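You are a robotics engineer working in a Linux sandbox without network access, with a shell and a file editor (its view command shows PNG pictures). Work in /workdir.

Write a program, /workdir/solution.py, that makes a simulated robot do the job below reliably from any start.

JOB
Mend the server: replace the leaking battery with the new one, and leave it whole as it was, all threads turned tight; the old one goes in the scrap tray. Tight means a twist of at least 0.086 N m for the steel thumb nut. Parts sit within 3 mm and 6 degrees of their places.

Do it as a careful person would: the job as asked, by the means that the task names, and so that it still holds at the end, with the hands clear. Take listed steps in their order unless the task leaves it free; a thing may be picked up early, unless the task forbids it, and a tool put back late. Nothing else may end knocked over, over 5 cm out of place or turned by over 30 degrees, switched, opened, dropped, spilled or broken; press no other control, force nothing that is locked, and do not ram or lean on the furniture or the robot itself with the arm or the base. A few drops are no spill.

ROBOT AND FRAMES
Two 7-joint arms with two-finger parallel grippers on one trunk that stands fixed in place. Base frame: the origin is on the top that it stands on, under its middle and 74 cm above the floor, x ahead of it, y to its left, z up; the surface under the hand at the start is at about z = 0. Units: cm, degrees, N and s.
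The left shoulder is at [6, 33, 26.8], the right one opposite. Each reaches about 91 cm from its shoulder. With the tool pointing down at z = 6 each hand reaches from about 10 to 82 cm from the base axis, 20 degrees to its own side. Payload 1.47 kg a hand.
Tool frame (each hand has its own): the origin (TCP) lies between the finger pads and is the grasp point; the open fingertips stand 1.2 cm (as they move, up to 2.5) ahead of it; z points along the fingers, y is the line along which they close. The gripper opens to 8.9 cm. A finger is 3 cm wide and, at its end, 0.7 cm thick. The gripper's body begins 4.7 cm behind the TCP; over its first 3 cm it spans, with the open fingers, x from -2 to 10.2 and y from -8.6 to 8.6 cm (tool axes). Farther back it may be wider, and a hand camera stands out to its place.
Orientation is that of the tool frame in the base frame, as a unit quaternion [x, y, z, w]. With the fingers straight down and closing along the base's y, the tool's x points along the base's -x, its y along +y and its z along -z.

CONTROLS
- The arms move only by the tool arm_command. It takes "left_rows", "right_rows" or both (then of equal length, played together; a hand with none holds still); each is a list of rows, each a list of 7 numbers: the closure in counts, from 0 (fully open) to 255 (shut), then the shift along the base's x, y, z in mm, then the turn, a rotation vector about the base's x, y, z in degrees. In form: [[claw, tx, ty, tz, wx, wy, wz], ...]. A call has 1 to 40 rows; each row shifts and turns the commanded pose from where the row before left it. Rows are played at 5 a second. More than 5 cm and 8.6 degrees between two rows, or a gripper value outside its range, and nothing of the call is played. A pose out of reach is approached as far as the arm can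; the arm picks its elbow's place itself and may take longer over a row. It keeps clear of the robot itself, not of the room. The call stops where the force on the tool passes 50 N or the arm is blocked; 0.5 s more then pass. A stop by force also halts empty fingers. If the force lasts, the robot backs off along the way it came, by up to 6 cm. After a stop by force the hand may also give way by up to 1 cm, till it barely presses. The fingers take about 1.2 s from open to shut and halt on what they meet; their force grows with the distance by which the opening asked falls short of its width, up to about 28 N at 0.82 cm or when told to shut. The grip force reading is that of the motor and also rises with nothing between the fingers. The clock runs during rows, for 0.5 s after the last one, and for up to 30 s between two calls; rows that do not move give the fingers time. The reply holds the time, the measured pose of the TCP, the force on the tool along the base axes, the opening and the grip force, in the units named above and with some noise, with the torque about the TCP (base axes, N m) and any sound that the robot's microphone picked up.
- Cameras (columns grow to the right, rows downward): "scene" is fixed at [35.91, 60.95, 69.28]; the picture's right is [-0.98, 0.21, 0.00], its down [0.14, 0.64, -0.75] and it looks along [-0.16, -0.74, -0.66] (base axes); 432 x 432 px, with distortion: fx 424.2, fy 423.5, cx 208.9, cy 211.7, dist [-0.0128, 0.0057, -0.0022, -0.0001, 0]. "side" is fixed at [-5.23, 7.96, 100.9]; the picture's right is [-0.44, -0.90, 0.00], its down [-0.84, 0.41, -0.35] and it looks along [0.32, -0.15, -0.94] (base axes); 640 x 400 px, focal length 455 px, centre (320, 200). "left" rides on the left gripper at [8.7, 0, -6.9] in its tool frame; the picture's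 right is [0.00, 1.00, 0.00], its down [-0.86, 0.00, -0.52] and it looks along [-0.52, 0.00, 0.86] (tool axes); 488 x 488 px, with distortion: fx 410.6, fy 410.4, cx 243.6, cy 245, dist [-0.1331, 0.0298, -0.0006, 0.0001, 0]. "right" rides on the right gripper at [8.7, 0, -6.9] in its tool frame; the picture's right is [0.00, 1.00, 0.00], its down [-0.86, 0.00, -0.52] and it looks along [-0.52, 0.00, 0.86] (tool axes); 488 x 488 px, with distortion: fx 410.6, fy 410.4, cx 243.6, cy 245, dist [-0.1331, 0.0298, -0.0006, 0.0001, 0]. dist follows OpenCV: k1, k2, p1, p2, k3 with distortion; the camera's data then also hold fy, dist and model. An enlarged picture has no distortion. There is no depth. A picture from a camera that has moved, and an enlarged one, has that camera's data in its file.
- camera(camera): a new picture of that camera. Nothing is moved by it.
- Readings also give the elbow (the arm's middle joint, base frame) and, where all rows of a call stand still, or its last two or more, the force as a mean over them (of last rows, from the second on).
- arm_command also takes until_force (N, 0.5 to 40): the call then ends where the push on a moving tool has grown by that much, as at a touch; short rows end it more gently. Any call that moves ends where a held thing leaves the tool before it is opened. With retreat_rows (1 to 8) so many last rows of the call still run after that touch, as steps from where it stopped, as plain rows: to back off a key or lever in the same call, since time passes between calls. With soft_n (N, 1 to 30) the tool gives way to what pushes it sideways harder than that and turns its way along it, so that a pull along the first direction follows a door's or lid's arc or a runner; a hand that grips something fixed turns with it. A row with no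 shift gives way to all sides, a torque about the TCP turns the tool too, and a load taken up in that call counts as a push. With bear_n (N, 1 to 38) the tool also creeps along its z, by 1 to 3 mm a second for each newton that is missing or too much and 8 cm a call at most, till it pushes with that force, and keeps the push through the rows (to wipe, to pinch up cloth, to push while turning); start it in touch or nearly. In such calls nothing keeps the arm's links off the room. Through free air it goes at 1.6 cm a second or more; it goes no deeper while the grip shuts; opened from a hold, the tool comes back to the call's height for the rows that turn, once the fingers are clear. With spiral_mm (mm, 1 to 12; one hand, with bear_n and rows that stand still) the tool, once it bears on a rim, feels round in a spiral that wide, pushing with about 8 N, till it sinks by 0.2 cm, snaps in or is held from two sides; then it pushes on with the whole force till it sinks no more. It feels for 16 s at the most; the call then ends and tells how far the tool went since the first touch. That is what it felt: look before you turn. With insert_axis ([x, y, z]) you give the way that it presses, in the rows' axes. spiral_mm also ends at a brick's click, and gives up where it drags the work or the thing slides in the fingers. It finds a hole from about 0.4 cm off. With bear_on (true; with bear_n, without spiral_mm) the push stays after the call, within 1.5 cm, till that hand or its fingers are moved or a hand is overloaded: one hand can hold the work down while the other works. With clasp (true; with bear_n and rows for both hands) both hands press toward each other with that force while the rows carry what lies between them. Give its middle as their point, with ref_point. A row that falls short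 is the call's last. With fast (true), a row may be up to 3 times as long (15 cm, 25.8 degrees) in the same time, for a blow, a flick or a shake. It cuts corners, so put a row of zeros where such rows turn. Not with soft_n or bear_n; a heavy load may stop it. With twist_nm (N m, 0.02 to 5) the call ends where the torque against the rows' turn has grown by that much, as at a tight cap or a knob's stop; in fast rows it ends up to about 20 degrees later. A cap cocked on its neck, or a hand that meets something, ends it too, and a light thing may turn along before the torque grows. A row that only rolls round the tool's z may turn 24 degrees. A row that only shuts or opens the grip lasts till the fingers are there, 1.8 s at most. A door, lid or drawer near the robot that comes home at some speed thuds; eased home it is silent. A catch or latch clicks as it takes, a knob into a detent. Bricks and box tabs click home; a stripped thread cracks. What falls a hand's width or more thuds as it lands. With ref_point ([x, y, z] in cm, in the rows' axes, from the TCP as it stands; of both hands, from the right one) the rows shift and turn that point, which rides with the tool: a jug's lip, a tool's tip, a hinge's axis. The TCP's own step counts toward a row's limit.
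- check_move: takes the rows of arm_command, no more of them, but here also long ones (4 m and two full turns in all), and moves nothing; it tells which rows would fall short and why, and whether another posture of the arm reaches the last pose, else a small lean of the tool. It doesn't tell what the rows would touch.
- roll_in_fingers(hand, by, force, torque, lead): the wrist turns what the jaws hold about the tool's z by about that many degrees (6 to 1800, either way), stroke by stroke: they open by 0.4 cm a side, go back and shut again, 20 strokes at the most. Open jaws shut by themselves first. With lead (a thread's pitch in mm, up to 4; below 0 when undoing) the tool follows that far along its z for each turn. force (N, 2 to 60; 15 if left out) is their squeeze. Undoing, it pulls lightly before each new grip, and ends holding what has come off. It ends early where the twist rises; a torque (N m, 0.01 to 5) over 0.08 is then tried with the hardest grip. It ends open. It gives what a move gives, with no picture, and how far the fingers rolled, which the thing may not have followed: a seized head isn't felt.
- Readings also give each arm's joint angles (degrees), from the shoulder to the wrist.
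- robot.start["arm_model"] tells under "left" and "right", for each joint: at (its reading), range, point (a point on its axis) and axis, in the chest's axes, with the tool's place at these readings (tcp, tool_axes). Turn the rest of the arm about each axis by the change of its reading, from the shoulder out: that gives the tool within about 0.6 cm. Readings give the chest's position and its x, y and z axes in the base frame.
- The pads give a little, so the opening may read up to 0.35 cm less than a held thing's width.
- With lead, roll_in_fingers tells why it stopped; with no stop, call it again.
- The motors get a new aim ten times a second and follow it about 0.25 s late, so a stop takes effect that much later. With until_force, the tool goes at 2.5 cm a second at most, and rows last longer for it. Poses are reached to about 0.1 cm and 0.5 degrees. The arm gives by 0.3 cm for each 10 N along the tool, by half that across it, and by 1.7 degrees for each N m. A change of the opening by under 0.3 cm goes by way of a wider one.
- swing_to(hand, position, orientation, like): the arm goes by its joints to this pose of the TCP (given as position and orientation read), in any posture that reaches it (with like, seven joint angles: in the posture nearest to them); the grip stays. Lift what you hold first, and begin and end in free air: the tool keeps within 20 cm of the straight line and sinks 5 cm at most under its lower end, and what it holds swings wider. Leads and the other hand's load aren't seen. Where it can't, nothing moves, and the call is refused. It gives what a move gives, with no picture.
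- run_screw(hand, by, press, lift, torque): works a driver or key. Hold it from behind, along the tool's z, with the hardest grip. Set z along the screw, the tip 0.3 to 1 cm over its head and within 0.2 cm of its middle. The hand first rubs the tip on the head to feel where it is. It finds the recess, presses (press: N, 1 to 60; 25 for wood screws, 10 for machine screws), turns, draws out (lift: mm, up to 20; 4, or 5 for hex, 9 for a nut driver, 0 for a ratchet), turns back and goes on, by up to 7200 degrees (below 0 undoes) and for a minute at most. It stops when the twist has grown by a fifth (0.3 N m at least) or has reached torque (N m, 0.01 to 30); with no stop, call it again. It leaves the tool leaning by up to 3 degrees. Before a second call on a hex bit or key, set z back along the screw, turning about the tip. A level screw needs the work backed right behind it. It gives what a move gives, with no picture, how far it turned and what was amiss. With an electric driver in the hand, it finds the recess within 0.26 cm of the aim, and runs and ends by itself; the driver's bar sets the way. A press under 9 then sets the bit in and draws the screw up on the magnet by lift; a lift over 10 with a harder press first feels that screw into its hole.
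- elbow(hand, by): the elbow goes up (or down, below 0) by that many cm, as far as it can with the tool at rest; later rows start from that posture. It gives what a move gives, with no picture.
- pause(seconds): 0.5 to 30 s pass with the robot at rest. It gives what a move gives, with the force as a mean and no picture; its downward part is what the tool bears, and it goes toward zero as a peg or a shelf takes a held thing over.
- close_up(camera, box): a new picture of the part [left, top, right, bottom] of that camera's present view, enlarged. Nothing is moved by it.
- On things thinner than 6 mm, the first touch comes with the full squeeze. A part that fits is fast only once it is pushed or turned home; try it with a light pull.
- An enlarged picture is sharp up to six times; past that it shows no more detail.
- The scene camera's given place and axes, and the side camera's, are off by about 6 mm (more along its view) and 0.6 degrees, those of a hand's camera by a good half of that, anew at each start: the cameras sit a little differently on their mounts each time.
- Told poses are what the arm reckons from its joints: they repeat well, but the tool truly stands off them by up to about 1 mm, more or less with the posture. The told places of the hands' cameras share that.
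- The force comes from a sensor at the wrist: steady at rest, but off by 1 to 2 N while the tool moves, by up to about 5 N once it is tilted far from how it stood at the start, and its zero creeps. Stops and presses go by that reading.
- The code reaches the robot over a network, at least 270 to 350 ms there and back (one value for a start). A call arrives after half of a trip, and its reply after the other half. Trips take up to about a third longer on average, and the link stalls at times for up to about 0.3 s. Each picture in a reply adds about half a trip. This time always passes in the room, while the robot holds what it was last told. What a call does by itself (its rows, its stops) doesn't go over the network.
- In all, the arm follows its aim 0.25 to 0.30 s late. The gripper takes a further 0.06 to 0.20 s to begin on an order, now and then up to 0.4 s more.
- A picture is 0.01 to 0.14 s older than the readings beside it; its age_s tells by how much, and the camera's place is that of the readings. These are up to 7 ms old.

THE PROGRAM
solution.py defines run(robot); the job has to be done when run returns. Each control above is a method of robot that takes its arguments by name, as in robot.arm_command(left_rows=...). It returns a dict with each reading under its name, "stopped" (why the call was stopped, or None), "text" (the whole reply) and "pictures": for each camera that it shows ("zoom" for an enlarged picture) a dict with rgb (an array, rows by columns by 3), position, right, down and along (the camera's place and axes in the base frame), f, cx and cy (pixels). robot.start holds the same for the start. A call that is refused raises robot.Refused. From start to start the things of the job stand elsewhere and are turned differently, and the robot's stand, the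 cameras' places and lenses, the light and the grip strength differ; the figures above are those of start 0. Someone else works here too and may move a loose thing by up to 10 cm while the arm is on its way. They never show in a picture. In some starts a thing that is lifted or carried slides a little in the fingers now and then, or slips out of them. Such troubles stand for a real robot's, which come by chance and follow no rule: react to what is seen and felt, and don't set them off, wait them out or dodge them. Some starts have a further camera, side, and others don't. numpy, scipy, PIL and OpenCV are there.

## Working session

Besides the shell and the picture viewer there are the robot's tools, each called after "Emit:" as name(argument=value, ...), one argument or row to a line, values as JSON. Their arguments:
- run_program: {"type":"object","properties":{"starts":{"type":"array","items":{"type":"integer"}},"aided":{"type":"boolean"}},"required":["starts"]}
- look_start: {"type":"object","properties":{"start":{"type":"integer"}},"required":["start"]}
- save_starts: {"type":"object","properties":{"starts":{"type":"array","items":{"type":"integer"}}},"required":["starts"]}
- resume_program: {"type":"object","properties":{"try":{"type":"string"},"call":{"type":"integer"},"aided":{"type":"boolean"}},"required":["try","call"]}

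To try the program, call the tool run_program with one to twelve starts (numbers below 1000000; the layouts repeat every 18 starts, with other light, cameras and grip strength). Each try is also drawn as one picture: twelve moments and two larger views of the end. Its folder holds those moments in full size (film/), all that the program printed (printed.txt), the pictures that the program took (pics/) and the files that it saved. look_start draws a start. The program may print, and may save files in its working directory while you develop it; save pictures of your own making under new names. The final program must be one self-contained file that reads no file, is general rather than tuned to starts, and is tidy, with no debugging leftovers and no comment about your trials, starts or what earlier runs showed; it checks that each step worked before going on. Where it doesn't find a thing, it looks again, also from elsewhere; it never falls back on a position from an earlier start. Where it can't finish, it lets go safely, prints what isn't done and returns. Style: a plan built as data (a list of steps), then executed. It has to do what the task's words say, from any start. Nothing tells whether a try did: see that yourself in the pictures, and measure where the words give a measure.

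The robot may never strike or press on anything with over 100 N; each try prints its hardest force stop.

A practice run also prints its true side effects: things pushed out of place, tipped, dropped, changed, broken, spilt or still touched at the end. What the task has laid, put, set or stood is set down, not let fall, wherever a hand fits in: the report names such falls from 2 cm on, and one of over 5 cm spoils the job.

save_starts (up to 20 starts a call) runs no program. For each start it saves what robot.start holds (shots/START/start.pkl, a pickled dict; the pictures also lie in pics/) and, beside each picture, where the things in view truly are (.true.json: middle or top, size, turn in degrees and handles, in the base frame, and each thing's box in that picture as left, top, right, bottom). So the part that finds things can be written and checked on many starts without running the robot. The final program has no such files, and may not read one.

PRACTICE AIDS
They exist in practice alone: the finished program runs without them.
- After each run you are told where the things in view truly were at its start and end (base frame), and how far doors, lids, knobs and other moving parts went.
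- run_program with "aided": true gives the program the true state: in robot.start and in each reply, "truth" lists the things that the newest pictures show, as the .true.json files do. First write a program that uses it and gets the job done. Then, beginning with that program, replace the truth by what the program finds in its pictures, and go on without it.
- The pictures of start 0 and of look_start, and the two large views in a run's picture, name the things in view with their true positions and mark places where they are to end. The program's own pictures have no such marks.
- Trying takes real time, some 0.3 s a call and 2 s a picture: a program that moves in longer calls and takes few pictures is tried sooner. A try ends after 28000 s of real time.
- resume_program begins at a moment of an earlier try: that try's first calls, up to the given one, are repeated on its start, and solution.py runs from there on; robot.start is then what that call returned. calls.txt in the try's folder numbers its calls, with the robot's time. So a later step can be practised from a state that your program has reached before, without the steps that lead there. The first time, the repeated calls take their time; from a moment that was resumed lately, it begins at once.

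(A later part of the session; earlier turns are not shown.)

```bash
cd /workdir/dev; head -c 29000 src/5_job.py
```

```text
# ---------------------------------------------------------------------------- the job

AGREES = 0.42
FINGER_ROOM = 1.4
GENTLE_PACE = 0.15
TOUCH = 3.0
TIGHT = 0.14

PARTS = [
    ("server", BASE, None),
    ("scrap tray", TRAY, None),
    ("new battery", NEW_BATTERY, shift(z=1)),
    ("leaking battery", OLD_BATTERY, shift(z=1)),
    ("battery clamp", CLAMP, shift(z=1)),
    ("main board", MAIN_BOARD, shift(z=3.8)),
    ("drive board", DRIVE_BOARD, shift(z=6)),
    ("cover", COVER, shift(z=1)),
    ("left nut", NUT, shift(-ROD_X, 0, 7.8)),
    ("right nut", NUT, shift(ROD_X, 0, 7.8)),
]

Choice = namedtuple("Choice", "cost stance grip goal")


class Job:
    def __init__(self, robot):
        self.robot = robot
        self.arms = [Arm(robot, side) for side in ("right", "left")]
        self.stances = [Stance(arm, flipped) for flipped in (False, True) for arm in self.arms]
        self.stance, self.view = None, None
        self.bench = Bench(self.arms)
        self.parts = {name: Part(name, kind, seat) for name, kind, seat in PARTS}
        self.server, self.tray, self.spare, *built_in = self.parts.values()
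        for part in built_in:
            part.join(self.server)

    @property
    def arm(self):
        return self.stance.arm

    # ---- getting about

    def standing(self, *but):
        return [part for part in self.parts.values() if part.place is not None and not part.host
                and part is not self.arm.load and part not in but]

    def relief(self, *but):
        return self.bench.relief(self.standing(*but))

    def envelope(self):
        points = hand_points(self.arm.opening)
        if self.arm.load:
            points = np.r_[points, apply(self.arm.held, self.arm.load.kind.footprint)]
        return points

    def hover(self, pose):
        """The lowest pose over the given one that is clear of everything."""
        return shift(z=max(self.bench.overlap(self.relief(), pose, self.envelope(), 1) + 1.5, 2)) @ pose

    def awkwardness(self, stance, poses, opening, relief, lift=0.0):
        """The cost of working at these poses: strain on the arm, and things in the hand's way."""
        limit = self.bench.right_limit
        strain = np.maximum(stance.strain(poses, limit), stance.strain(shift(z=lift) @ poses, limit))
        relief, points = np.maximum(relief, self.bench.columns), hand_points(opening)
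        return (strain + 20 * (self.bench.overlap(relief, poses, points, 0)).clip(0, 2)
                + (self.bench.overlap(relief, poses, points, 2)).clip(0, 1))

    def travel(self, pose):
        arm = self.arm
        route = self.stance.route(arm.aim, pose)
        needed = self.bench.overlap(self.relief(), route, self.envelope(), 1).max() + 1.5
        route[:, 2, 3] = np.maximum(np.linspace(arm.aim[2, 3], pose[2, 3], len(route)), min(needed, HIGH))
        path = arm.line(*route, pose)
        if len(path) > 8 and not arm.reaches(path):
            self.stance.balks.append(pose)
            raise Setback(f"the {arm.side} arm cannot reach there")
        arm.play(path)

    def adopt(self, stance):
        if stance is not self.stance:
            self.travel(self.stance.gate)
            if stance.arm is not self.arm:
                self.arm.park()
            stance.swing(stance.gate)
            self.stance = stance

    def change_cost(self, stance):
        return 0.8 * (stance is not self.stance) + 0.5 * (not stance.arm.calibrated) + 0.3 * stance.flipped

    # ---- looking

    def picture(self):
        arm = self.arm
        self.view = arm.picture()
        if arm.load:
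            for prism in arm.load.prisms:
                self.view.mask(apply(arm.tool @ arm.held, prism.corners), 6)
        self.bench.carve(self.view)
        return self.view

    def panorama(self):
        """Views of the whole bench from high up, with both hands."""
        views = []
        for stance in self.stances[:2]:
            self.adopt(stance)
            self.arm.set_fingers(WIDE_OPEN)
            for radius, bearing, turns in ((39, 45, span(-110, 110, 55)), (34, 0, span(110, -110, 55))):
                for turn in turns:
                    self.travel(stance.pose(radius, bearing * self.arm.inward, HIGH, turn))
                    views.append(self.picture())
        return views

    def ring(self, stance, thing, height, ahead):
        """The poses round a thing, facing it from above, that a stance can take, in their order."""
        poses = hanging(*thing.pose[:2, 3], height, np.arange(0, 360, 15)) @ shift(x=ahead)
        usable = ((self.awkwardness(stance, poses, WIDE_OPEN, self.relief()) < 5)
                  & (self.bench.overlap(self.relief(), poses, self.envelope(), 2) < -1.5))
        return sorted(poses[usable], key=lambda pose: stance.polar(pose)[3])

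    def views_from(self, poses, count):
        views = []
        for index in np.unique(np.linspace(0, len(poses) - 1, min(count, len(poses))).round()):
            if not self.arm.load:
                self.arm.set_fingers(WIDE_OPEN)
            self.travel(poses[int(index)])
            views.append(self.picture())
        return views

    def recognise(self, views, thing, centre, radius):
        """Find a thing in the views and note its place; False if it is not there."""
        twins = [part.pose for part in self.standing(thing) if part.kind is thing.kind]
        found = []
        for guess in sightings(views, thing, centre, radius):
            top = apply(guess, thing.kind.footprint + UP * thing.height)
            ranked = sorted(views, key=lambda view: -view.shows(top).mean() ** 2
                            / norm(view.pose[:3, 3] - guess[:3, 3]))
            if not any(near(guess, twin, 1.5, 180) for twin in twins):
                found += [match([view], thing, guess, 1.2) for view in ranked[:3]]
        pose, share = max(found, key=lambda result: result[1], default=(None, 0))
        if share < AGREES:
            return False
        if thing.place is not None and abs(wrap(yaw_of(pose) - yaw_of(thing.place))) > 90:
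            pose = pose @ spin(180)
        thing.place = pose @ spin(180 * faces_backward(views, thing, pose))
        thing.lost = False
        return True

    def find(self, thing):
        """Look for a thing round where it was, and failing that, all over the bench."""
        stances = [self.stance] if self.arm.load else self.stances
        self.adopt(max(stances, key=lambda stance: min(len(self.ring(stance, thing, 27, 7)), 6)
                       - self.change_cost(stance)))
        views = self.views_from(self.ring(self.stance, thing, 27, 7), 4)
        if views and self.recognise(views, thing, thing.pose[:2, 3], 15):
            return
        if self.arm.load:
            self.lay_aside(self.arm.load)
        if not self.recognise(self.panorama(), thing, thing.pose[:2, 3], 45):
            raise Setback(f"the {thing.name} is nowhere to be seen")

    def vantage(self, thing, pose):
        """A pose near the given one from which the camera sees the thing past fingers and load."""
        arm = self.arm
        offsets = grid((0, -3, -6, -9, 3, 6), (0, -4, 4, -8, 8, -12, 12), (0, -3, -7))
        poses = self.hover(pose) @ upright(*offsets.T, 0)
        sight = View(self.robot.start["pictures"][arm.side], arm.mount)
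        sight.told = arm.camera
        for corners in finger_corners(arm.opening if arm.load else WIDE_OPEN):
            sight.mask(corners, 6)
        for prism in arm.load.prisms if arm.load else ():
            sight.mask(apply(arm.held, prism.corners), 6)
        points = apply(thing.pose, np.concatenate([prism.edges[::7, :3] for prism in thing.prisms]))
        clear = cv2.blur(sight.clear, (41, 41), borderType=cv2.BORDER_CONSTANT)
        shown = sample(clear, sight.project(apply(inv(poses), points))).mean(1)
        relief = self.relief()
        cost = (0.1 * self.awkwardness(self.stance, poses, arm.opening, relief) - shown
                + 0.1 * (self.bench.overlap(relief, poses, self.envelope(), 1) + 1.4).clip(0)
                + 0.012 * norm(offsets, axis=1))
        return self.hover(shift(z=-2) @ poses[cost.argmin()])

    def inspect(self, thing, pose):
        """Measure where exactly a thing stands, from near the pose at which it is to be worked on."""
        if not self.arm.load:
            self.arm.set_fingers(WIDE_OPEN)
        self.travel(self.vantage(thing, pose))
        views = [self.picture()]
        found, share = match(views, thing, thing.pose)
        if share < AGREES or likeness(views, thing, found) < 0.15:
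            thing.lost = True
            raise Setback(f"the {thing.name} is not where it was")
        thing.place = found
        if faces_backward(views, thing, found):
            thing.place = found @ spin(180)
            raise Setback(f"the {thing.name} faces the other way")

    def calibrate(self, thing):
        """Learn how the camera truly sits on the hand, from views all round a thing."""
        arm = self.arm
        if arm.calibrated:
            return
        views = (self.views_from(self.ring(self.stance, thing, thing.height + 13, 7), 3)
                 + self.views_from(self.ring(self.stance, thing, thing.height + 4, -1)[::-1], 4))
        alone = [match([view], thing, thing.pose, 1.5) for view in views]
        views, poses = zip(*[(view, pose) for view, (pose, share) in zip(views, alone) if share > 0.3],
                           (None, None))
        views, poses = views[:-1], poses[:-1]
        if len(views) >= 4:
            rows = np.concatenate([np.c_[np.eye(2), -view.told[:2, :3]] for view in views])
            solved = np.linalg.lstsq(rows, np.ravel([pose[:2, 3] for pose in poses]), rcond=0.05)[0]
            for view in views:
                view.mount = shift(*solved[2:])
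            pose = upright(*solved[:2], 0, yaw_of(poses[-1]))
            pose, share = fit(views, thing.prisms, pose, (1, 1, 0.001, 0.1, 0.1, 5, *MOUNT_SLACK),
                              reaches=(9, 7, 5, 4, 3, 2, 2))
            if share > AGREES:
                thing.place = pose @ spin(180 * faces_backward(views, thing, pose))
                arm.mount, arm.calibrated = views[0].mount, True
                return
        thing.lost = True
        raise Setback(f"the views of the {thing.name} do not agree")

    def measure_hold(self):
        """See how the load sits in the fingers; True if it has not slid."""
        arm, part = self.arm, self.arm.load
        views = [arm.picture()]
        before = arm.tool @ arm.held
        pinch = arm.tool @ shift(z=fingertip(arm.opening) - 0.5)
        slides = grid(around(1.2, 0.12), [0], span(-0.36, 1.2, 0.12), [0],
                      around(18, 15 / part.kind.size[0]), [0])
        pivot = inv(before) @ pinch
        pose, share = fit(views, part.prisms, before, (0.05, 0.03, 0.03, 0.2, 0.4, 0.4), pivot=pivot)
        if share < 0.6:
            trials = [pinch @ twist(slide) @ inv(pivot) for slide in slides]
            guess = best_trial(views, part.prisms, before, trials)
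            slid = fit(views, part.prisms, guess, (0.3, 0.05, 0.3, 0.5, 5, 1), pivot=pivot)
            pose, share = slid if slid[1] > share + 0.08 else (pose, share)
        arm.held = inv(arm.tool) @ pose
        return near(before @ pivot, pose @ pivot, 0.15, 2)

    # ---- choosing

    def spots(self, part):
        """Free places on the bench for a part, and what speaks against each."""
        relief = np.maximum(self.relief(part), self.bench.columns)
        free = ndimage.distance_transform_edt(relief == 0)
        centre = self.server.pose[:2, 3]
        x, y, yaw = grid(span(4, 52, 2), centre[1] + around(44, 2), range(0, 360, 30)).T
        poses = upright(x, y, 0, yaw)[y > self.bench.right_limit + 3]
        room = self.bench.lookup(free, apply(poses, part.kind.footprint)).min(1)
        wanted = 12 if part.height > 5 else 6
        cost = 0.3 * (wanted - room).clip(0) + 0.06 * norm(poses[:, :2, 3] - centre, axis=1)
        return poses[room >= 3], cost[room >= 3]

    def options(self, part, poses, host):
        """For each stance and grip, the cost of handling the part at each of the poses."""
        arm, relief = self.arm, self.relief(part, host)
        lift = part.kind.entry + 2 if host is self.server else 9
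        ways = itertools.product(self.stances, part.kind.grips)
        return [(stance, grip, self.awkwardness(stance, poses @ grip, part.kind.width + FINGER_ROOM,
                                                relief, max(lift, 5)))
                for stance, grip in ([(self.stance, inv(arm.held))] if arm.load is part else ways)]

    def choose(self, part, goals, costs, host=None):
        """The least awkward way to take the part from where it is to one of the goals."""
        taking = self.options(part, part.pose, part.host)
        choices = [Choice(np.inf, None, None, None)]
        for (stance, grip, take), (_, _, put) in zip(taking, self.options(part, goals, host)):
            total = costs + put + (0 if self.arm.load is part else take + self.change_cost(stance))
            if len(total):
                choices.append(Choice(total.min(), stance, grip, goals[total.argmin()]))
        return min(choices, key=lambda choice: choice.cost)

    def fetch(self, part, goals, costs, host=None):
        """Take a part up so that it can be put at one of the goals, and tell which.

        If no single grip serves for that, the part is first set down where another one does.
        """
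        choice = self.choose(part, goals, costs, host)
        if choice.cost > 9 and host:
            load, self.arm.load = self.arm.load, None
            spots, spot_costs = self.spots(part)
            onward = np.min([take + put.min() for (_, _, take), (_, _, put) in
                             zip(self.options(part, spots, None), self.options(part, goals, host))], 0)
            self.arm.load = load
            relay = self.choose(part, spots, spot_costs + onward + 5)
            if relay.cost < choice.cost:
                self.pick(part, relay)
                self.set_down(part, relay.goal)
                choice = self.choose(part, goals, costs, host)
        if not choice.stance:
            raise Setback(f"no arm can bring the {part.name} to its place")
        self.pick(part, choice)
        return choice.goal

    # ---- handling

    def grasp(self, part, pose):
        arm = self.arm
        arm.set_fingers(part.kind.width + FINGER_ROOM)
        self.travel(self.hover(pose))
        if not arm.reaches(arm.line(pose)):
            self.stance.balks.append(pose)
            raise Setback(f"the {arm.side} arm cannot get down to the {part.name}")
        arm.settle(at_height(pose, part.pose[2, 3] + part.height + 3))
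        if arm.go(pose, pace=0.4, until_force=2 * TOUCH):
            raise Setback(f"the fingers met something on their way to the {part.name}")
        arm.fingers(0)
        if abs(arm.opening - part.kind.width) > 0.35:
            raise Setback(f"the fingers missed the {part.name}")

    def pick(self, part, choice):
        if self.arm.load is part:
            return
        self.adopt(choice.stance)
        arm, host, before = self.arm, part.host, part.pose
        self.calibrate(host or part)
        self.inspect(host or part, before @ choice.grip)
        if not near(before, part.pose, 3, 15):
            raise Setback(f"the {part.name} lies differently")
        self.grasp(part, part.pose @ choice.grip)
        grasped = arm.aim
        part.leave()
        arm.load, arm.held = part, inv(arm.tool) @ part.pose
        if arm.go(shift(z=part.kind.entry + 0.5 if host else 0.5) @ grasped, pace=0.4, until_force=5):
            arm.go(grasped, pace=GENTLE_PACE, until_force=2 * TOUCH)
            arm.load = None
            if host:
                part.join(host)
            raise Setback(f"the {part.name} sticks")

    def lower(self, goal, above, force=TOUCH):
        """Lower the load to that height over its goal, or until it touches; gives its height."""
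        arm = self.arm
        arm.go(shift(z=above) @ goal @ inv(arm.held), pace=GENTLE_PACE, until_force=force)
        return arm.load.pose[2, 3] - goal[2, 3]

    def poise(self, goal, above):
        """Bring the load exactly over its goal, allowing for how it sits in the fingers."""
        arm = self.arm
        self.travel(self.hover(goal @ inv(arm.held)))
        self.measure_hold()
        if not arm.reaches(arm.line(goal @ inv(arm.held))):
            self.stance.balks.append(goal @ inv(arm.held))
            raise Setback(f"the {arm.side} arm cannot get down there")
        arm.settle(shift(z=above) @ goal @ inv(arm.held))

    def release(self):
        arm = self.arm
        arm.load = None
        arm.fingers(min(arm.opening + FINGER_ROOM, WIDE_OPEN))
        arm.go(at_height(arm.aim, min(self.hover(arm.aim)[2, 3], HIGH)))

    def set_down(self, part, goal):
        self.poise(goal, 3.2 if goal[2, 3] > 0.1 else 2.2)
        if abs(self.lower(goal, -0.9)) > 0.6:
            self.bench.heights[self.bench.under(part, 0)] += 2
            raise Setback(f"the {part.name} did not come to rest at the right height")
        part.place, part.undone = goal, 0.0
        self.release()

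    def insert(self, part, seat, depth):
        """Lower the load into the server, to that height over the seat or until it touches."""
        arm = self.arm
        for nudge in ((0, 0), (0, 0), (0.12, 0), (-0.12, 0), (0, 0.12), (0, -0.12)):
            self.inspect(self.server, self.server.pose @ seat @ inv(arm.held))
            goal = self.server.pose @ seat @ shift(*nudge)
            self.poise(goal, max(part.kind.entry, part.height - 1.8) + 0.4)
            height = self.lower(goal, depth - 0.4)
            if height > depth + 0.2:
                height = self.lower(goal, depth - 0.4, 2 * TOUCH)
            if height < depth + 0.2:
                return
            arm.go(self.hover(arm.aim), pace=0.5)
        raise Setback(f"the {part.name} does not go into the server")

    def sits(self, part):
        """Look whether a part sits in its place in the server."""
        self.inspect(self.server, at_height(self.arm.aim, 0))
        rest = self.server.kind.prisms + [prism for other in self.server.stack if other is not part
                                          for prism in other.seated]
        pose, share = fit([self.view], part.prisms, part.pose, (0.1, 0.1, 0.1, 1, 1, 2),
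                          [(self.server.pose, rest)])
        return share > 0.3 and near(pose, part.pose, 0.25, 4)

    # ---- nuts

    def sweep(self, stance, nut):
        """The longest run of hand turns that are free at a nut, clockwise end first, and its cost."""
        radius, bearing, height, _ = stance.polar(
            self.server.pose @ nut.seat @ shift(z=nut.undone) @ NUT.grips[0])
        poses = stance.pose(radius, bearing, height, around(150, 10))
        cost = self.awkwardness(stance, poses, NUT.width + FINGER_ROOM, self.relief(self.server), 5)
        runs, count = ndimage.label(cost < 6)
        if not count:
            return poses[:0], np.inf
        run = runs == np.bincount(runs)[1:].argmax() + 1
        return poses[run], np.median(cost[run]) + 60 / run.sum() ** 1.0

    def take_hold(self, nut, end):
        """Grip a nut on its rod with the wrist at one end of its sweep; gives the sweep's angle."""
        self.adopt(min(self.stances, key=lambda stance: self.sweep(stance, nut)[1]
                       + self.change_cost(stance)))
        self.calibrate(self.server)
        poses, _ = self.sweep(self.stance, nut)
        if len(poses) < 6:
            raise Setback(f"no hand has room to turn the {nut.name}")
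        before = nut.pose
        self.inspect(self.server, poses[2 if end == 0 else -3])
        self.grasp(nut, shift(*gap(before, nut.pose)[:2]) @ poses[end])
        return 10.0 * (len(poses) - 1)

    def turns_tight(self):
        """Turn the gripped nut on in small steps; True once the measured twist is high enough."""
        arm = self.arm
        twists = []
        for angle in [0] * 3 + [-3] * 20:
            arm.go(arm.aim @ spin(-angle))
            twists.append(arm.torque[2])
            rise = np.mean(twists[-2:]) - np.mean(twists[:3])
            if rise > TIGHT or len(twists) > 12 and rise < 0.04:
                break
        return rise > TIGHT

    # ---- the steps

    def survey(self):
        if not self.stance:
            for stance in self.stances[1::-1]:
                stance.swing(stance.pose(39, stance.polar(stance.arm.tool)[1], HIGH, 0))
                if stance is not self.stances[0]:
                    stance.arm.park()
            self.stance = self.stances[0]
        views = self.panorama()
        for thing in (self.server, self.tray, self.spare):
            if not self.recognise(views, thing, (25, 0), 70):
                raise Setback(f"the {thing.name} is nowhere to be seen")
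            self.bench.heights[self.bench.under(thing, 2 + thing.height / 4)] = 0

    def unscrew(self, nut):
        if not nut.host:
            return
        stroke = self.take_hold(nut, 0)
        arm, turned = self.arm, nut.undone / THREAD_LEAD * 360
        while turned < 2 * THREAD_LENGTH / THREAD_LEAD * 360:
            rise = min(stroke / 360 * THREAD_LEAD, THREAD_LENGTH - nut.undone)
            arm.roll(0, stroke, rise)
            turned, nut.undone, gripping = turned + stroke, nut.undone + rise, arm.aim
            if abs(arm.opening - NUT.width) > 0.35:
                raise Setback(f"the fingers lost the {nut.name}")
            if turned > THREAD_LENGTH / THREAD_LEAD * 360 + 60:
                if not arm.go(shift(z=0.7) @ gripping, pace=0.08, until_force=2.5):
                    nut.leave()
                    arm.load, arm.held = nut, inv(NUT.grips[0])
                    arm.go(self.hover(arm.aim), pace=1)
                    return
                arm.go(gripping)
            arm.roll(NUT.width + 0.9, -stroke)
        raise Setback(f"the {nut.name} does not come off")

    def lay_aside(self, part):
        self.set_down(part, self.fetch(part, *self.spots(part)))

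    def scrap(self, part):
        x, yaw = grid((0, -1, 1), range(0, 360, 30)).T
        places = upright(x, 0, 0.3, yaw)
        goal = self.fetch(part, self.tray.pose @ places, 0.2 * abs(x) + 0.3 * (yaw % 180 > 0), self.tray)
        place = inv(self.tray.pose) @ goal
        self.inspect(self.tray, goal @ inv(self.arm.held))
        self.set_down(part, self.tray.pose @ place)

    def put_in(self, part):
        self.fetch(part, (self.server.pose @ part.seat)[None], np.zeros(1), self.server)
        self.insert(part, part.seat, 0)
        part.join(self.server)
        self.release()
        if not self.sits(part):
            raise Setback(f"the {part.name} does not sit right")

    def start_nut(self, nut):
        seats = self.server.pose @ nut.seat @ spin(np.arange(0, 360, 30))
        self.fetch(nut, seats, np.zeros(len(seats)), self.server)
        arm = self.arm
        poses, _ = self.sweep(self.stance, nut)
        if len(poses) < 6:
            raise Setback(f"the hand has no room to turn the {nut.name}")
        self.insert(nut, nut.seat @ spin(yaw_of(poses[-1] @ arm.held) - yaw_of(self.server.pose)),
                    THREAD_LENGTH)
        turns = span(0, -10.0 * (len(poses) - 1), 8)
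        axis = frame(origin=nut.pose[:3, 3])
        arm.play(list(axis @ upright(0, 0, turns / 360 * THREAD_LEAD - 0.04, turns) @ inv(axis) @ arm.aim),
                 twist_nm=0.12)
        nut.join(self.server)
        nut.undone = THREAD_LENGTH + turns[-1] / 360 * THREAD_LEAD
        self.release()

    def tighten(self, nut):
        stroke = self.take_hold(nut, -1)
        arm, start = self.arm, shift(z=-nut.undone) @ self.arm.aim
        for _ in range(int(2 * THREAD_LENGTH / THREAD_LEAD * 360 / stroke)):
            snug = arm.roll(0, -stroke, -min(stroke / 360 * THREAD_LEAD, nut.undone), twist_nm=0.09)
            turned = (yaw_of(start) - yaw_of(arm.tool) + 20) % 360 - 20
            nut.undone = max(nut.undone - turned / 360 * THREAD_LEAD, 0)
            if snug:
                arm.fingers(NUT.width + 0.9)
                arm.go(shift(z=nut.undone) @ start @ spin(turned))
            arm.roll(NUT.width + 0.9, turned)
            if snug:
                arm.fingers(0)
                tight = self.turns_tight()
                arm.fingers(NUT.width + 0.9)
                if tight:
                    nut.undone = 0.0
                    self.release()
                    if not self.sits(nut):
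                        raise Setback(f"the {nut.name} is not down on the cover")
                    return
                arm.go(shift(z=nut.undone) @ start)
        raise Setback(f"the {nut.name} does not get tight")

    def withdraw(self):
        self.travel(self.stance.gate)

    # ---- setbacks

    def recover(self):
        """Get the hand clear, and find whatever is no longer where it was."""
        if not self.stance:
            return
        if self.arm.load:
            self.arm.go(self.hover(shift(z=-2) @ self.arm.aim), pace=1)
        else:
            self.release()
        for part in self.parts.values():
            if part.lost:
                self.find(part)

    def attempt(self, step):
        """Carry out a step, trying again after setbacks; gives the last of them if it fails."""
        trouble = None
        for _ in range(ATTEMPTS):
            try:
                if trouble:
                    self.recover()
                return step.action(self, *(self.parts[name] for name in step.parts))
            except (Setback, self.robot.Refused) as setback:
                trouble = setback
        return trouble

    def give_up(self):
        try:
            if self.stance and self.arm.load:
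                self.lay_aside(self.arm.load)
            if self.stance:
                self.release()
                self.withdraw()
        except (Setback, self.robot.Refused) as setback:
            print(f"Could not clear up: {setback}.")


# ---------------------------------------------------------------------------- the plan

Step = namedtuple("Step", "words action parts", defaults=[()])

ATTEMPTS = 7
NUTS = ["left nut", "right nut"]
LAYERS = ["cover", "drive board", "main board", "battery clamp"]
PLAN = [
    Step("find the server, the new battery and the scrap tray", Job.survey),
    *(step for nut in NUTS for step in (Step(f"unscrew the {nut}", Job.unscrew, [nut]),
                                        Step(f"lay the {nut} aside", Job.lay_aside, [nut]))),
    *(Step(f"lay the {layer} aside", Job.lay_aside, [layer]) for layer in LAYERS),
    Step("put the leaking battery in the scrap tray", Job.scrap, ["leaking battery"]),
    Step("put in the new battery", Job.put_in, ["new battery"]),
    *(Step(f"put back the {layer}", Job.put_in, [layer]) for layer in reversed(LAYERS)),
    *(step for nut in NUTS for step in (Step(f"start the {nut} on its rod", Job.start_nut, [nut]),
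                                        Step(f"tighten the {nut}", Job.tighten, [nut]))),
    Step("take the hands clear", Job.withdraw),
]


def run(robot):
    job = Job(robot)
    for index, step in enumerate(PLAN):
        trouble = job.attempt(step)
        if trouble:
            job.give_up()
            print(f"Stopped: {trouble}. Not done: {'; '.join(left.words for left in PLAN[index:])}.")
            return
    print("The server is mended.")
```

```bash
cd /workdir/dev; tail -c +29001 src/5_job.py; cat shim.py mk.sh rp.py ed.py
```

```text
# ======== dev shim
import time as _time, traceback as _tb, pickle as _pk, functools as _ft
np.set_printoptions(precision=2,suppress=True,linewidth=200)
_log=open('log.txt','w');_S={'n':0,'t':0,'pic':0}
def L(*a): _log.write(' '.join(str(x) for x in a)+'\n');_log.flush()
def _f(x):
    if isinstance(x,Part): return x.name
    if isinstance(x,Stance): return x.arm.side+('F' if x.flipped else 'N')
    if isinstance(x,np.ndarray) and x.shape==(4,4):
        z=x[:3,2]*np.sign(x[2,2]);return '<%.2f %.2f %.2f y%.1f t%.1f,%.1f>'%(*x[:3,3],yaw_of(x),*np.degrees(z[:2]))
    if isinstance(x,np.ndarray) and x.size>8: return 'arr%s'%(x.shape,)
    if isinstance(x,(float,np.floating)): return '%.2f'%x
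    if isinstance(x,(list,tuple)): 
        if len(x) and isinstance(x[0],View): return 'v'+','.join(str(getattr(v,'n','?')) for v in x[:7])
        if len(x) and isinstance(x[0],Prism): return 'P%d'%len(x)
        return '('+' '.join(_f(y) for y in x[:8])+')'
    return str(x)
def _wrap(owner,name,pre=False,nargs=9):
    fn=owner[name] if isinstance(owner,dict) else getattr(owner,name)
    k=0 if isinstance(owner,dict) else 1
    def w(*a,**kw):
        if pre: L(' >',name,*map(_f,a[k:k+nargs]))
        t=_time.process_time();r=fn(*a,**kw);t=_time.process_time()-t
        if not pre or r is not None: L(' =',name,*map(_f,a[k:k+nargs]),'->',_f(r),'(%.1fs)'%t if t>1 else '')
        return r
    if isinstance(owner,dict): owner[name]=w
    else: setattr(owner,name,w)
class _Proxy:
    def __init__(s,r): s.r=r;s.start=r.start;s.Refused=r.Refused
    def __getattr__(s,name):
        def call(**kw):
            _S['n']+=1
            try: r=getattr(s.r,name)(**kw)
            except Exception as e: L('  #%d'%_S['n'],name,'REFUSED',e,str(kw)[:300]);raise
            h=kw.get('hand') or kw.get('camera') or ('left' if 'left_rows' in kw else 'right')
            if name=='check_move':
                if 'fall short' in r['text']: L('  #%d'%_S['n'],'CHECK',r['text'][:400])
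            elif 'time_s' in r:
                T=frame(Rotation.from_quat(r[h+'_orientation']).as_matrix(),r[h+'_position'])
                ex=[l for l in r['text'].split('\n') if l and not l.startswith(('left_','right_','chest','time_s','left joints','right joints','stopped','truth'))]
                L('  #%d'%_S['n'],'t%.0f'%r['time_s'],name[:5],h[0],len(kw.get(h+'_rows',[])),{k:v for k,v in kw.items() if k in('until_force','twist_nm','bear_n','spiral_mm','soft_n')} or '',_f(T),'w',r[h+'_gripper_width'],'F',r[h+'_contact_force'],'Tz',r[h+'_torque'][2],'q',[round(a) for a in r[h+'_joint angles']],'el',[round(a) for a in r[h+'_elbow']],('STOP '+r['stopped'][8:110]) if r['stopped'] else '',ex or '')
            if name in('camera','close_up') and r.get('truth'):
                t=r['truth'];t=t['things'] if isinstance(t,dict) else t
                L('  #%d'%_S['n'],'truth',[(o['name'].split()[-2][:4]+o['name'].split()[-1][:4],o['centre'],o['yaw'],o['tilt']) for o in t if 'centre' in o and o['name'] not in ('server leaflet','coffee mug')])
            return r
        return call
_vi=View.__init__
def _vinit(s,*a,**k): _vi(s,*a,**k);s.n=_S['n']
View.__init__=_vinit
_ap=Arm.picture
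def _picture(s):
    v=_ap(s);job=_S['job']
    st={p.name:(p.place,p.host and p.host.name,p.undone) for p in job.parts.values()}
    _pk.dump(dict(rgb=cv2.imencode('.png',v.rgb.astype(np.uint8))[1],told=v.told,mount=v.mount,focal=v.focal,centre=v.centre,lens=v.lens,tool=s.tool,opening=s.opening,side=s.side,cal=s.calibrated,load=s.load and s.load.name,held=s.held,parts=st,stack=[p.name for p in job.server.stack],n=_S['n']),_S['views']);_S['views'].flush()
    return v
Arm.picture=_picture
for _n in ('sightings','faces_backward','likeness'): _wrap(globals(),_n,nargs=2)
_wrap(globals(),'fit',nargs=3)
for _n in 'adopt find inspect calibrate grasp poise set_down insert recover give_up'.split():
    if hasattr(Job,_n): _wrap(Job,_n,True)
for _n in 'lower sits turns_tight take_hold'.split():
    if hasattr(Job,_n): _wrap(Job,_n)
_wrap(Job,'choose',nargs=1)
_mh=Job.measure_hold
def _mhold(s,*a):
    b=s.arm.held;r=_mh(s,*a);L(' = HOLD',s.arm.load.name,_f(b),'change',gap(b,s.arm.held),r);return r
Job.measure_hold=_mhold
def _sinit(s,*a): Exception.__init__(s,*a);L('!! SETBACK',*a);_S.setdefault('sb',[]).append('#%d %s'%(_S['n'],a[0]))
Setback.__init__=_sinit
_at=Job.attempt
def _attempt(s,step):
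    _S['job']=s;L('== STEP',step.words,'call',_S['n'])
    r=_at(s,step)
    _pk.dump((s.bench.heights,s.bench.mat),open('bench.pkl','wb'))
    if step.action is Job.survey: _pk.dump((s.bench.heights,s.bench.mat),open('bench0.pkl','wb'));L('limit',s.bench.right_limit)
    L('mounts',[untwist(a.mount) for a in s.arms]) if step.action is Job.unscrew or step.action is Job.withdraw else 0
    if _STOP and _STOP in step.words: raise SystemExit
    return r
Job.attempt=_attempt
_run=run
def run(robot):
    _S['views']=open('views.pkl','wb');t=_time.time()
    try: _run(_Proxy(robot))
    except SystemExit: pass
    except Exception: L(_tb.format_exc());print(_tb.format_exc()[-600:])
    print('setbacks:',_S.get('sb',[])[:12],'cpu %.0f wall %.0f'%(_time.process_time(),_time.time()-t))
#!/bin/bash
cd /workdir/dev
cat src/*.py > sol.py
if [ "$1" = final ]; then cp sol.py ../solution.py; else (cat sol.py shim.py; echo "_STOP='$1'") > ../solution.py; fi
python -m pyflakes sol.py 2>/dev/null; python -c "import sol" && wc -l sol.py
import pickle,sys,time
from util import *
import sol
from sol import *
np.set_printoptions(precision=2,suppress=True,linewidth=200)
def load(run):
    out={}
    with open(f'/workdir/runs/{run}/views.pkl','rb') as f:
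        while True:
            try: d=pickle.load(f)
            except Exception: break
            out[d['n']]=d
    return out
class FR:
    start=start(0)
    class Refused(Exception): pass
def job(d,run=None):
    J=Job(FR);J.stance=J.stances[d['side']=='left']
    J.server.stack=[J.parts[n] for n in d['stack']]
    for n,(pl,h,u) in d['parts'].items():
        p=J.parts[n];p.place=pl;p.host=h and J.parts[h];p.undone=u
    a=J.arm;a.mount=d['mount'];a.calibrated=d['cal'];a.tool=a.aim=d['tool'];a.opening=d['opening'];a.load=d['load'] and J.parts[d['load']];a.held=d['held']
    if run: J.bench.heights,J.bench.mat=pickle.load(open(f'/workdir/runs/{run}/bench.pkl','rb'))
    return J
KIND={n:k for n,k,s in PARTS}
def view(d,load=True):
    T=d['told']
    v=View(dict(rgb=cv2.imdecode(d['rgb'],1),right=T[:3,0],down=T[:3,1],along=T[:3,2],position=T[:3,3],f=d['focal'][0],fy=d['focal'][1],cx=d['centre'][0],cy=d['centre'][1],dist=d['lens']),d['mount'])
    for c in finger_corners(d['opening']): v.mask(apply(d['tool'],c),3 if d['cal'] else 20)
    if load and d['load']:
        for p in KIND[d['load']].prisms: v.mask(apply(d['tool']@d['held'],p.corners),6)
    v.n=d['n'];return v
def draw(v,items,k=1):
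    o=cv2.resize(v.rgb.astype(np.uint8),None,fx=k,fy=k,interpolation=cv2.INTER_CUBIC)
    for (pose,prisms),col in zip(items,[(255,0,0),(0,255,255),(255,0,255),(255,255,0)]*5):
        for u in v.outline(pose,prisms)[2]: cv2.circle(o,tuple(int(a) for a in np.round(((u+.5)*k-.5)*16)),14,col,-1,cv2.LINE_AA,4)
    return o
def f(x):
    z=x[:3,2]*np.sign(x[2,2]);return '<%.2f %.2f %.2f y%.1f t%.1f,%.1f>'%(*x[:3,3],yaw_of(x),*np.degrees(z[:2]))
def chart(J):
    h=J.relief();o=cv2.applyColorMap((h*8).clip(0,255).astype(np.uint8),cv2.COLORMAP_JET)[...,::-1].copy();o[h==0]=(230,200,150);o[(h==0)&J.bench.mat]=(150,200,150)
    return cv2.resize(o[::-1,::-1],None,fx=2,fy=2,interpolation=cv2.INTER_NEAREST)
import glob
def sub(a,b,count=1):
    hits=[f for f in glob.glob('/workdir/dev/src/*.py') if a in open(f).read()]
    assert len(hits)==1,(hits,a)
    s=open(hits[0]).read();assert count==0 or s.count(a)==count,(s.count(a),a)
    open(hits[0],'w').write(s.replace(a,b))
def between(a,b,new):
    hits=[f for f in glob.glob('/workdir/dev/src/*.py') if a in open(f).read()]
    assert len(hits)==1,(hits,a)
    s=open(hits[0]).read();assert s.count(a)==1,a;i=s.index(a);j=s.index(b,i+1) if b else len(s)
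    open(hits[0],'w').write(s[:i]+new+s[j:])
```

```bash
cd /workdir/dev; cat util.py mont.py t7.py; ls ../runs ../runs/015_start0; head -c 2500 ../runs/015_start0/log.txt; python - <<'E'
from PIL import Image
ims=[Image.open(f'/workdir/start0/pics/000_{n}.png').convert('RGB') for n in ('scene','side')]
o=Image.new('RGB',(sum(i.width for i in ims),max(i.height for i in ims)));x=0
for i in ims: o.paste(i,(x,0));x+=i.width
o.save('/workdir/view/a.png')
E
```

```text
import numpy as np, cv2, json, pickle, glob
from PIL import Image
from mont import mont
def loadpic(f):
    j=json.load(open(f[:-4]+'.json'))
    p={k:(np.array(v,float) if isinstance(v,list) else v) for k,v in j.items()}
    p['rgb']=np.array(Image.open(f).convert('RGB'));p['file']=f
    return p
def proj(pic,P):
    d=np.atleast_2d(P)-pic['position']
    z=d@pic['along']
    x=d@pic['right']/z;y=d@pic['down']/z
    bad=(z<=0)|(x*x+y*y>1.3)
    if 'dist' in pic:
        k1,k2,p1,p2,k3=pic['dist'];r=x*x+y*y;g=1+k1*r+k2*r*r
        x,y=x*g+2*p1*x*y+p2*(r+2*x*x),y*g+p1*(r+2*y*y)+2*p2*x*y
    u=np.c_[pic['cx']+pic['f']*x,pic['cy']+pic.get('fy',pic['f'])*y];u[bad]=-1e4
    return u
def ortho(pic,xr=(-15,85),yr=(-105,75),res=0.4,z=0):
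    X,Y=np.meshgrid(np.arange(xr[1],xr[0],-res),np.arange(yr[1],yr[0],-res),indexing='ij')
    u=proj(pic,np.c_[X.ravel(),Y.ravel(),np.full(X.size,z)]).astype(np.float32).reshape(*X.shape,2)
    return cv2.remap(pic['rgb'],u[...,0],u[...,1],cv2.INTER_LINEAR)
def start(s): return pickle.load(open(f'/workdir/shots/{s}/start.pkl','rb'))
def truth(s):
    out={}
    for f in glob.glob(f'/workdir/shots/{s}/pics/*.true.json'):
        for o in json.load(open(f))['things']:
            out.setdefault(o['name'],{}).update(o)
    for o in out.values():
        if 'centre' not in o: o['centre']=o['top']
    return out
import sys
from PIL import Image, ImageDraw
def mont(files,out,cols=3,scale=1.0,labels=None):
    ims=[Image.open(f).convert('RGB') if isinstance(f,str) else Image.fromarray(f) for f in files]
    w=int(max(i.width for i in ims)*scale);h=int(max(i.height for i in ims)*scale)
    rows=(len(ims)+cols-1)//cols
    M=Image.new('RGB',(w*cols,h*rows))
    for k,i in enumerate(ims):
        i=i.resize((int(i.width*scale),int(i.height*scale)),Image.LANCZOS)
        l=labels[k] if labels else (files[k][-28:] if isinstance(files[k],str) else str(k))
        ImageDraw.Draw(i).text((3,3),str(l),fill=(255,255,0))
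        M.paste(i,((k%cols)*w,(k//cols)*h))
    M.save(out)
if __name__=='__main__':
    mont(sys.argv[4:],sys.argv[1],int(sys.argv[2]),float(sys.argv[3]))
from rp import *
ims=[]
S=[0,1,2,3,4,5,8,9,11,12,15,17]
for s in S:
    run=f'015_start{s}';D=load(run);ds=list(D.values())[-20:]
    J=job(ds[-1],run);vs=[view(d) for d in ds];T=truth(s);line=str(s)+' lim %.0f'%J.bench.right_limit
    for t,n in ((J.server,'server cover'),(J.tray,'scrap tray'),(J.spare,'new battery')):
        res=[];m=sol.match
        def mm(*a): r=m(*a);res.append(r[1]);return r
        sol.match=mm;ok=J.recognise(vs,t,(25,0),70);sol.match=m
        line+=f" | {t.place[:2,3]-T[n]['centre'][:2]} {wrap(yaw_of(t.place)-T[n]['yaw']):.0f} {np.array(res).reshape(-1,3).max(1)}"
    print(line);ims.append(chart(J))
mont(ims,'../view/a.png',4,1,S)
../runs:
002_start14
003_start14
004_start14
005_start14
006_start0
006_start14
006_start3
006_start6
007_start14
008_start14
009_start14
010_start14
011_start11
011_start29
012_start11
012_start29
013_start14
014_start14
014_start2
015_start0
015_start1
015_start11
015_start12
015_start15
015_start17
015_start2
015_start3
015_start4
015_start5
015_start8
015_start9

../runs/015_start0:
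bench.pkl
bench0.pkl
calls.txt
film
film.png
log.txt
pics
printed.txt
solution.py
views.pkl
== STEP find the server, the new battery and the scrap tray call 0
  #1 t4 swing l 0  <32.09 3.99 32.99 y-48.2 t0.1,-0.0> w 8.88 F [0.2, -0.1, -0.3] Tz 0.0 q [46, -17, 2, 118, 1, 80, -1] el [3, 35, 56]  
  #2 t6 swing l 0  <49.76 21.31 95.84 y164.4 t55.1,-14.9> w 8.88 F [0.0, 0.3, -0.2] Tz -0.04 q [18, -5, -3, 49, 0, 41, 0] el [9, 32, 56]  
  #3 t10 swing r 0  <44.93 -31.21 32.94 y2.5 t-0.2,-0.2> w 8.88 F [0.0, -0.1, 0.1] Tz 0.01 q [3, -18, -1, 118, 0, 79, 0] el [2, -33, 56]  
 > adopt rightN
  #5 t14 arm_c r 14  <33.56 -5.44 33.08 y-64.6 t0.1,-0.1> w 8.88 F [-0.3, -0.1, -0.1] Tz 0.01 q [4, -21, 34, 117, 12, 81, 99] el [-1, -31, 56]  
  #6 truth [('servbase', [16.5, -2.4, 4.4], -122.0, 0), ('newbatt', [34.8, -3.1, 1.0], 162.0, 0), ('servcove', [16.5, -2.4, 5.7], -122.0, 0), ('thumnut', [19.4, 2.3, 8.5], -122.0, 0), ('thumnut', [13.6, -7.1, 8.5], -122.0, 0), ('scratray', [27.4, -28.9, 1.5], -9.0, 0)]
  #8 t18 arm_c r 11  <33.58 -5.48 33.07 y-9.8 t0.2,0.2> w 8.88 F [-0.3, 0.1, -0.1] Tz 0.01 q [14, -19, 26, 117, 9, 81, 47] el [0, -32, 56]  
  #9 truth [('servbase', [16.5, -2.4, 4.4], -122.0, 0), ('newbatt', [34.8, -3.1, 1.0], 162.0, 0), ('servcove', [16.5, -2.4, 5.7], -122.0, 0), ('thumnut', [19.4, 2.3, 8.5], -122.0, 0), ('thumnut', [13.6, -7.1, 8.5], -122.0, 0), ('scratray', [27.4, -28.9, 1.5], -9.0, 0)]
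  #11 t22 arm_c r 11  <33.58 -5.44 33.05 y45.2 t0.1,0.1> w 8.88 F [0.1, 0.1, 0.1] Tz 0.01 q [22, -18, 20, 117, 6, 80, -6] el [1, -33, 56]  
  #12 truth [('servbase', [16.5, -2.4, 4.4], -122.0, 0), ('newbatt', [34.8, -3.1, 1.0], 162.0, 0), ('servcove', [16.5, -2.4, 5.7], -122.0, 0), ('thumnut', [19.4, 2.3, 8.5], -122.0, 0), ('thumnut', [13.6, -7.1, 8.5], -122.0, 0), ('scratray', [27.4, -28.9, 1.5], -9.0, 0)]
  #14 t26 arm_c r 11  <33.57 -5.45 33.06 y100.2 t-0.3,0.2> w 8.88 F [-0.2, -0.1, 0.0] Tz 0.02 q [30, -18, 13, 118, 4, 80, -59] el [2, -34, 56]  
  #15 truth [('servbase', [16.5, -2.4, 4.4], -122.0, 0), ('newbatt', [34.8, -3.1, 1.0], 162.0, 0), ('servcove', [16.5, -2.4, 5.7], -122.0, 0), ('thumnut', [19.4, 2.3, 8.5], -122.0, 0), ('thumnut', [13.6, -7.1, 8.5], -122.0, 0), ('scratray', [27.4, -28.9, 1.5], -9.0, 0)]
  #17 t30 arm_c r 11  <33.61 -5.44 33.07 y155.0 t-0.2,-0.1> w 8.88 F [-0.1, 0.0, 0.1] Tz 0.01 q [37, -18, 7, 118, 2, 79, -112] el [3, -35, 56]  
  #18 truth [('servbase', [16.5, -2.4, 4.4], -122.0, 0), ('newbatt', [34.8, -3.1, 1.0], 162.0, 0), ('servcove', [16.5, -2.4, 5.7], -122.0, 0), ('thumnut', [19.4, 2.3, 8.5], -122.0, 0), ('thumnut', [13.6, 
```

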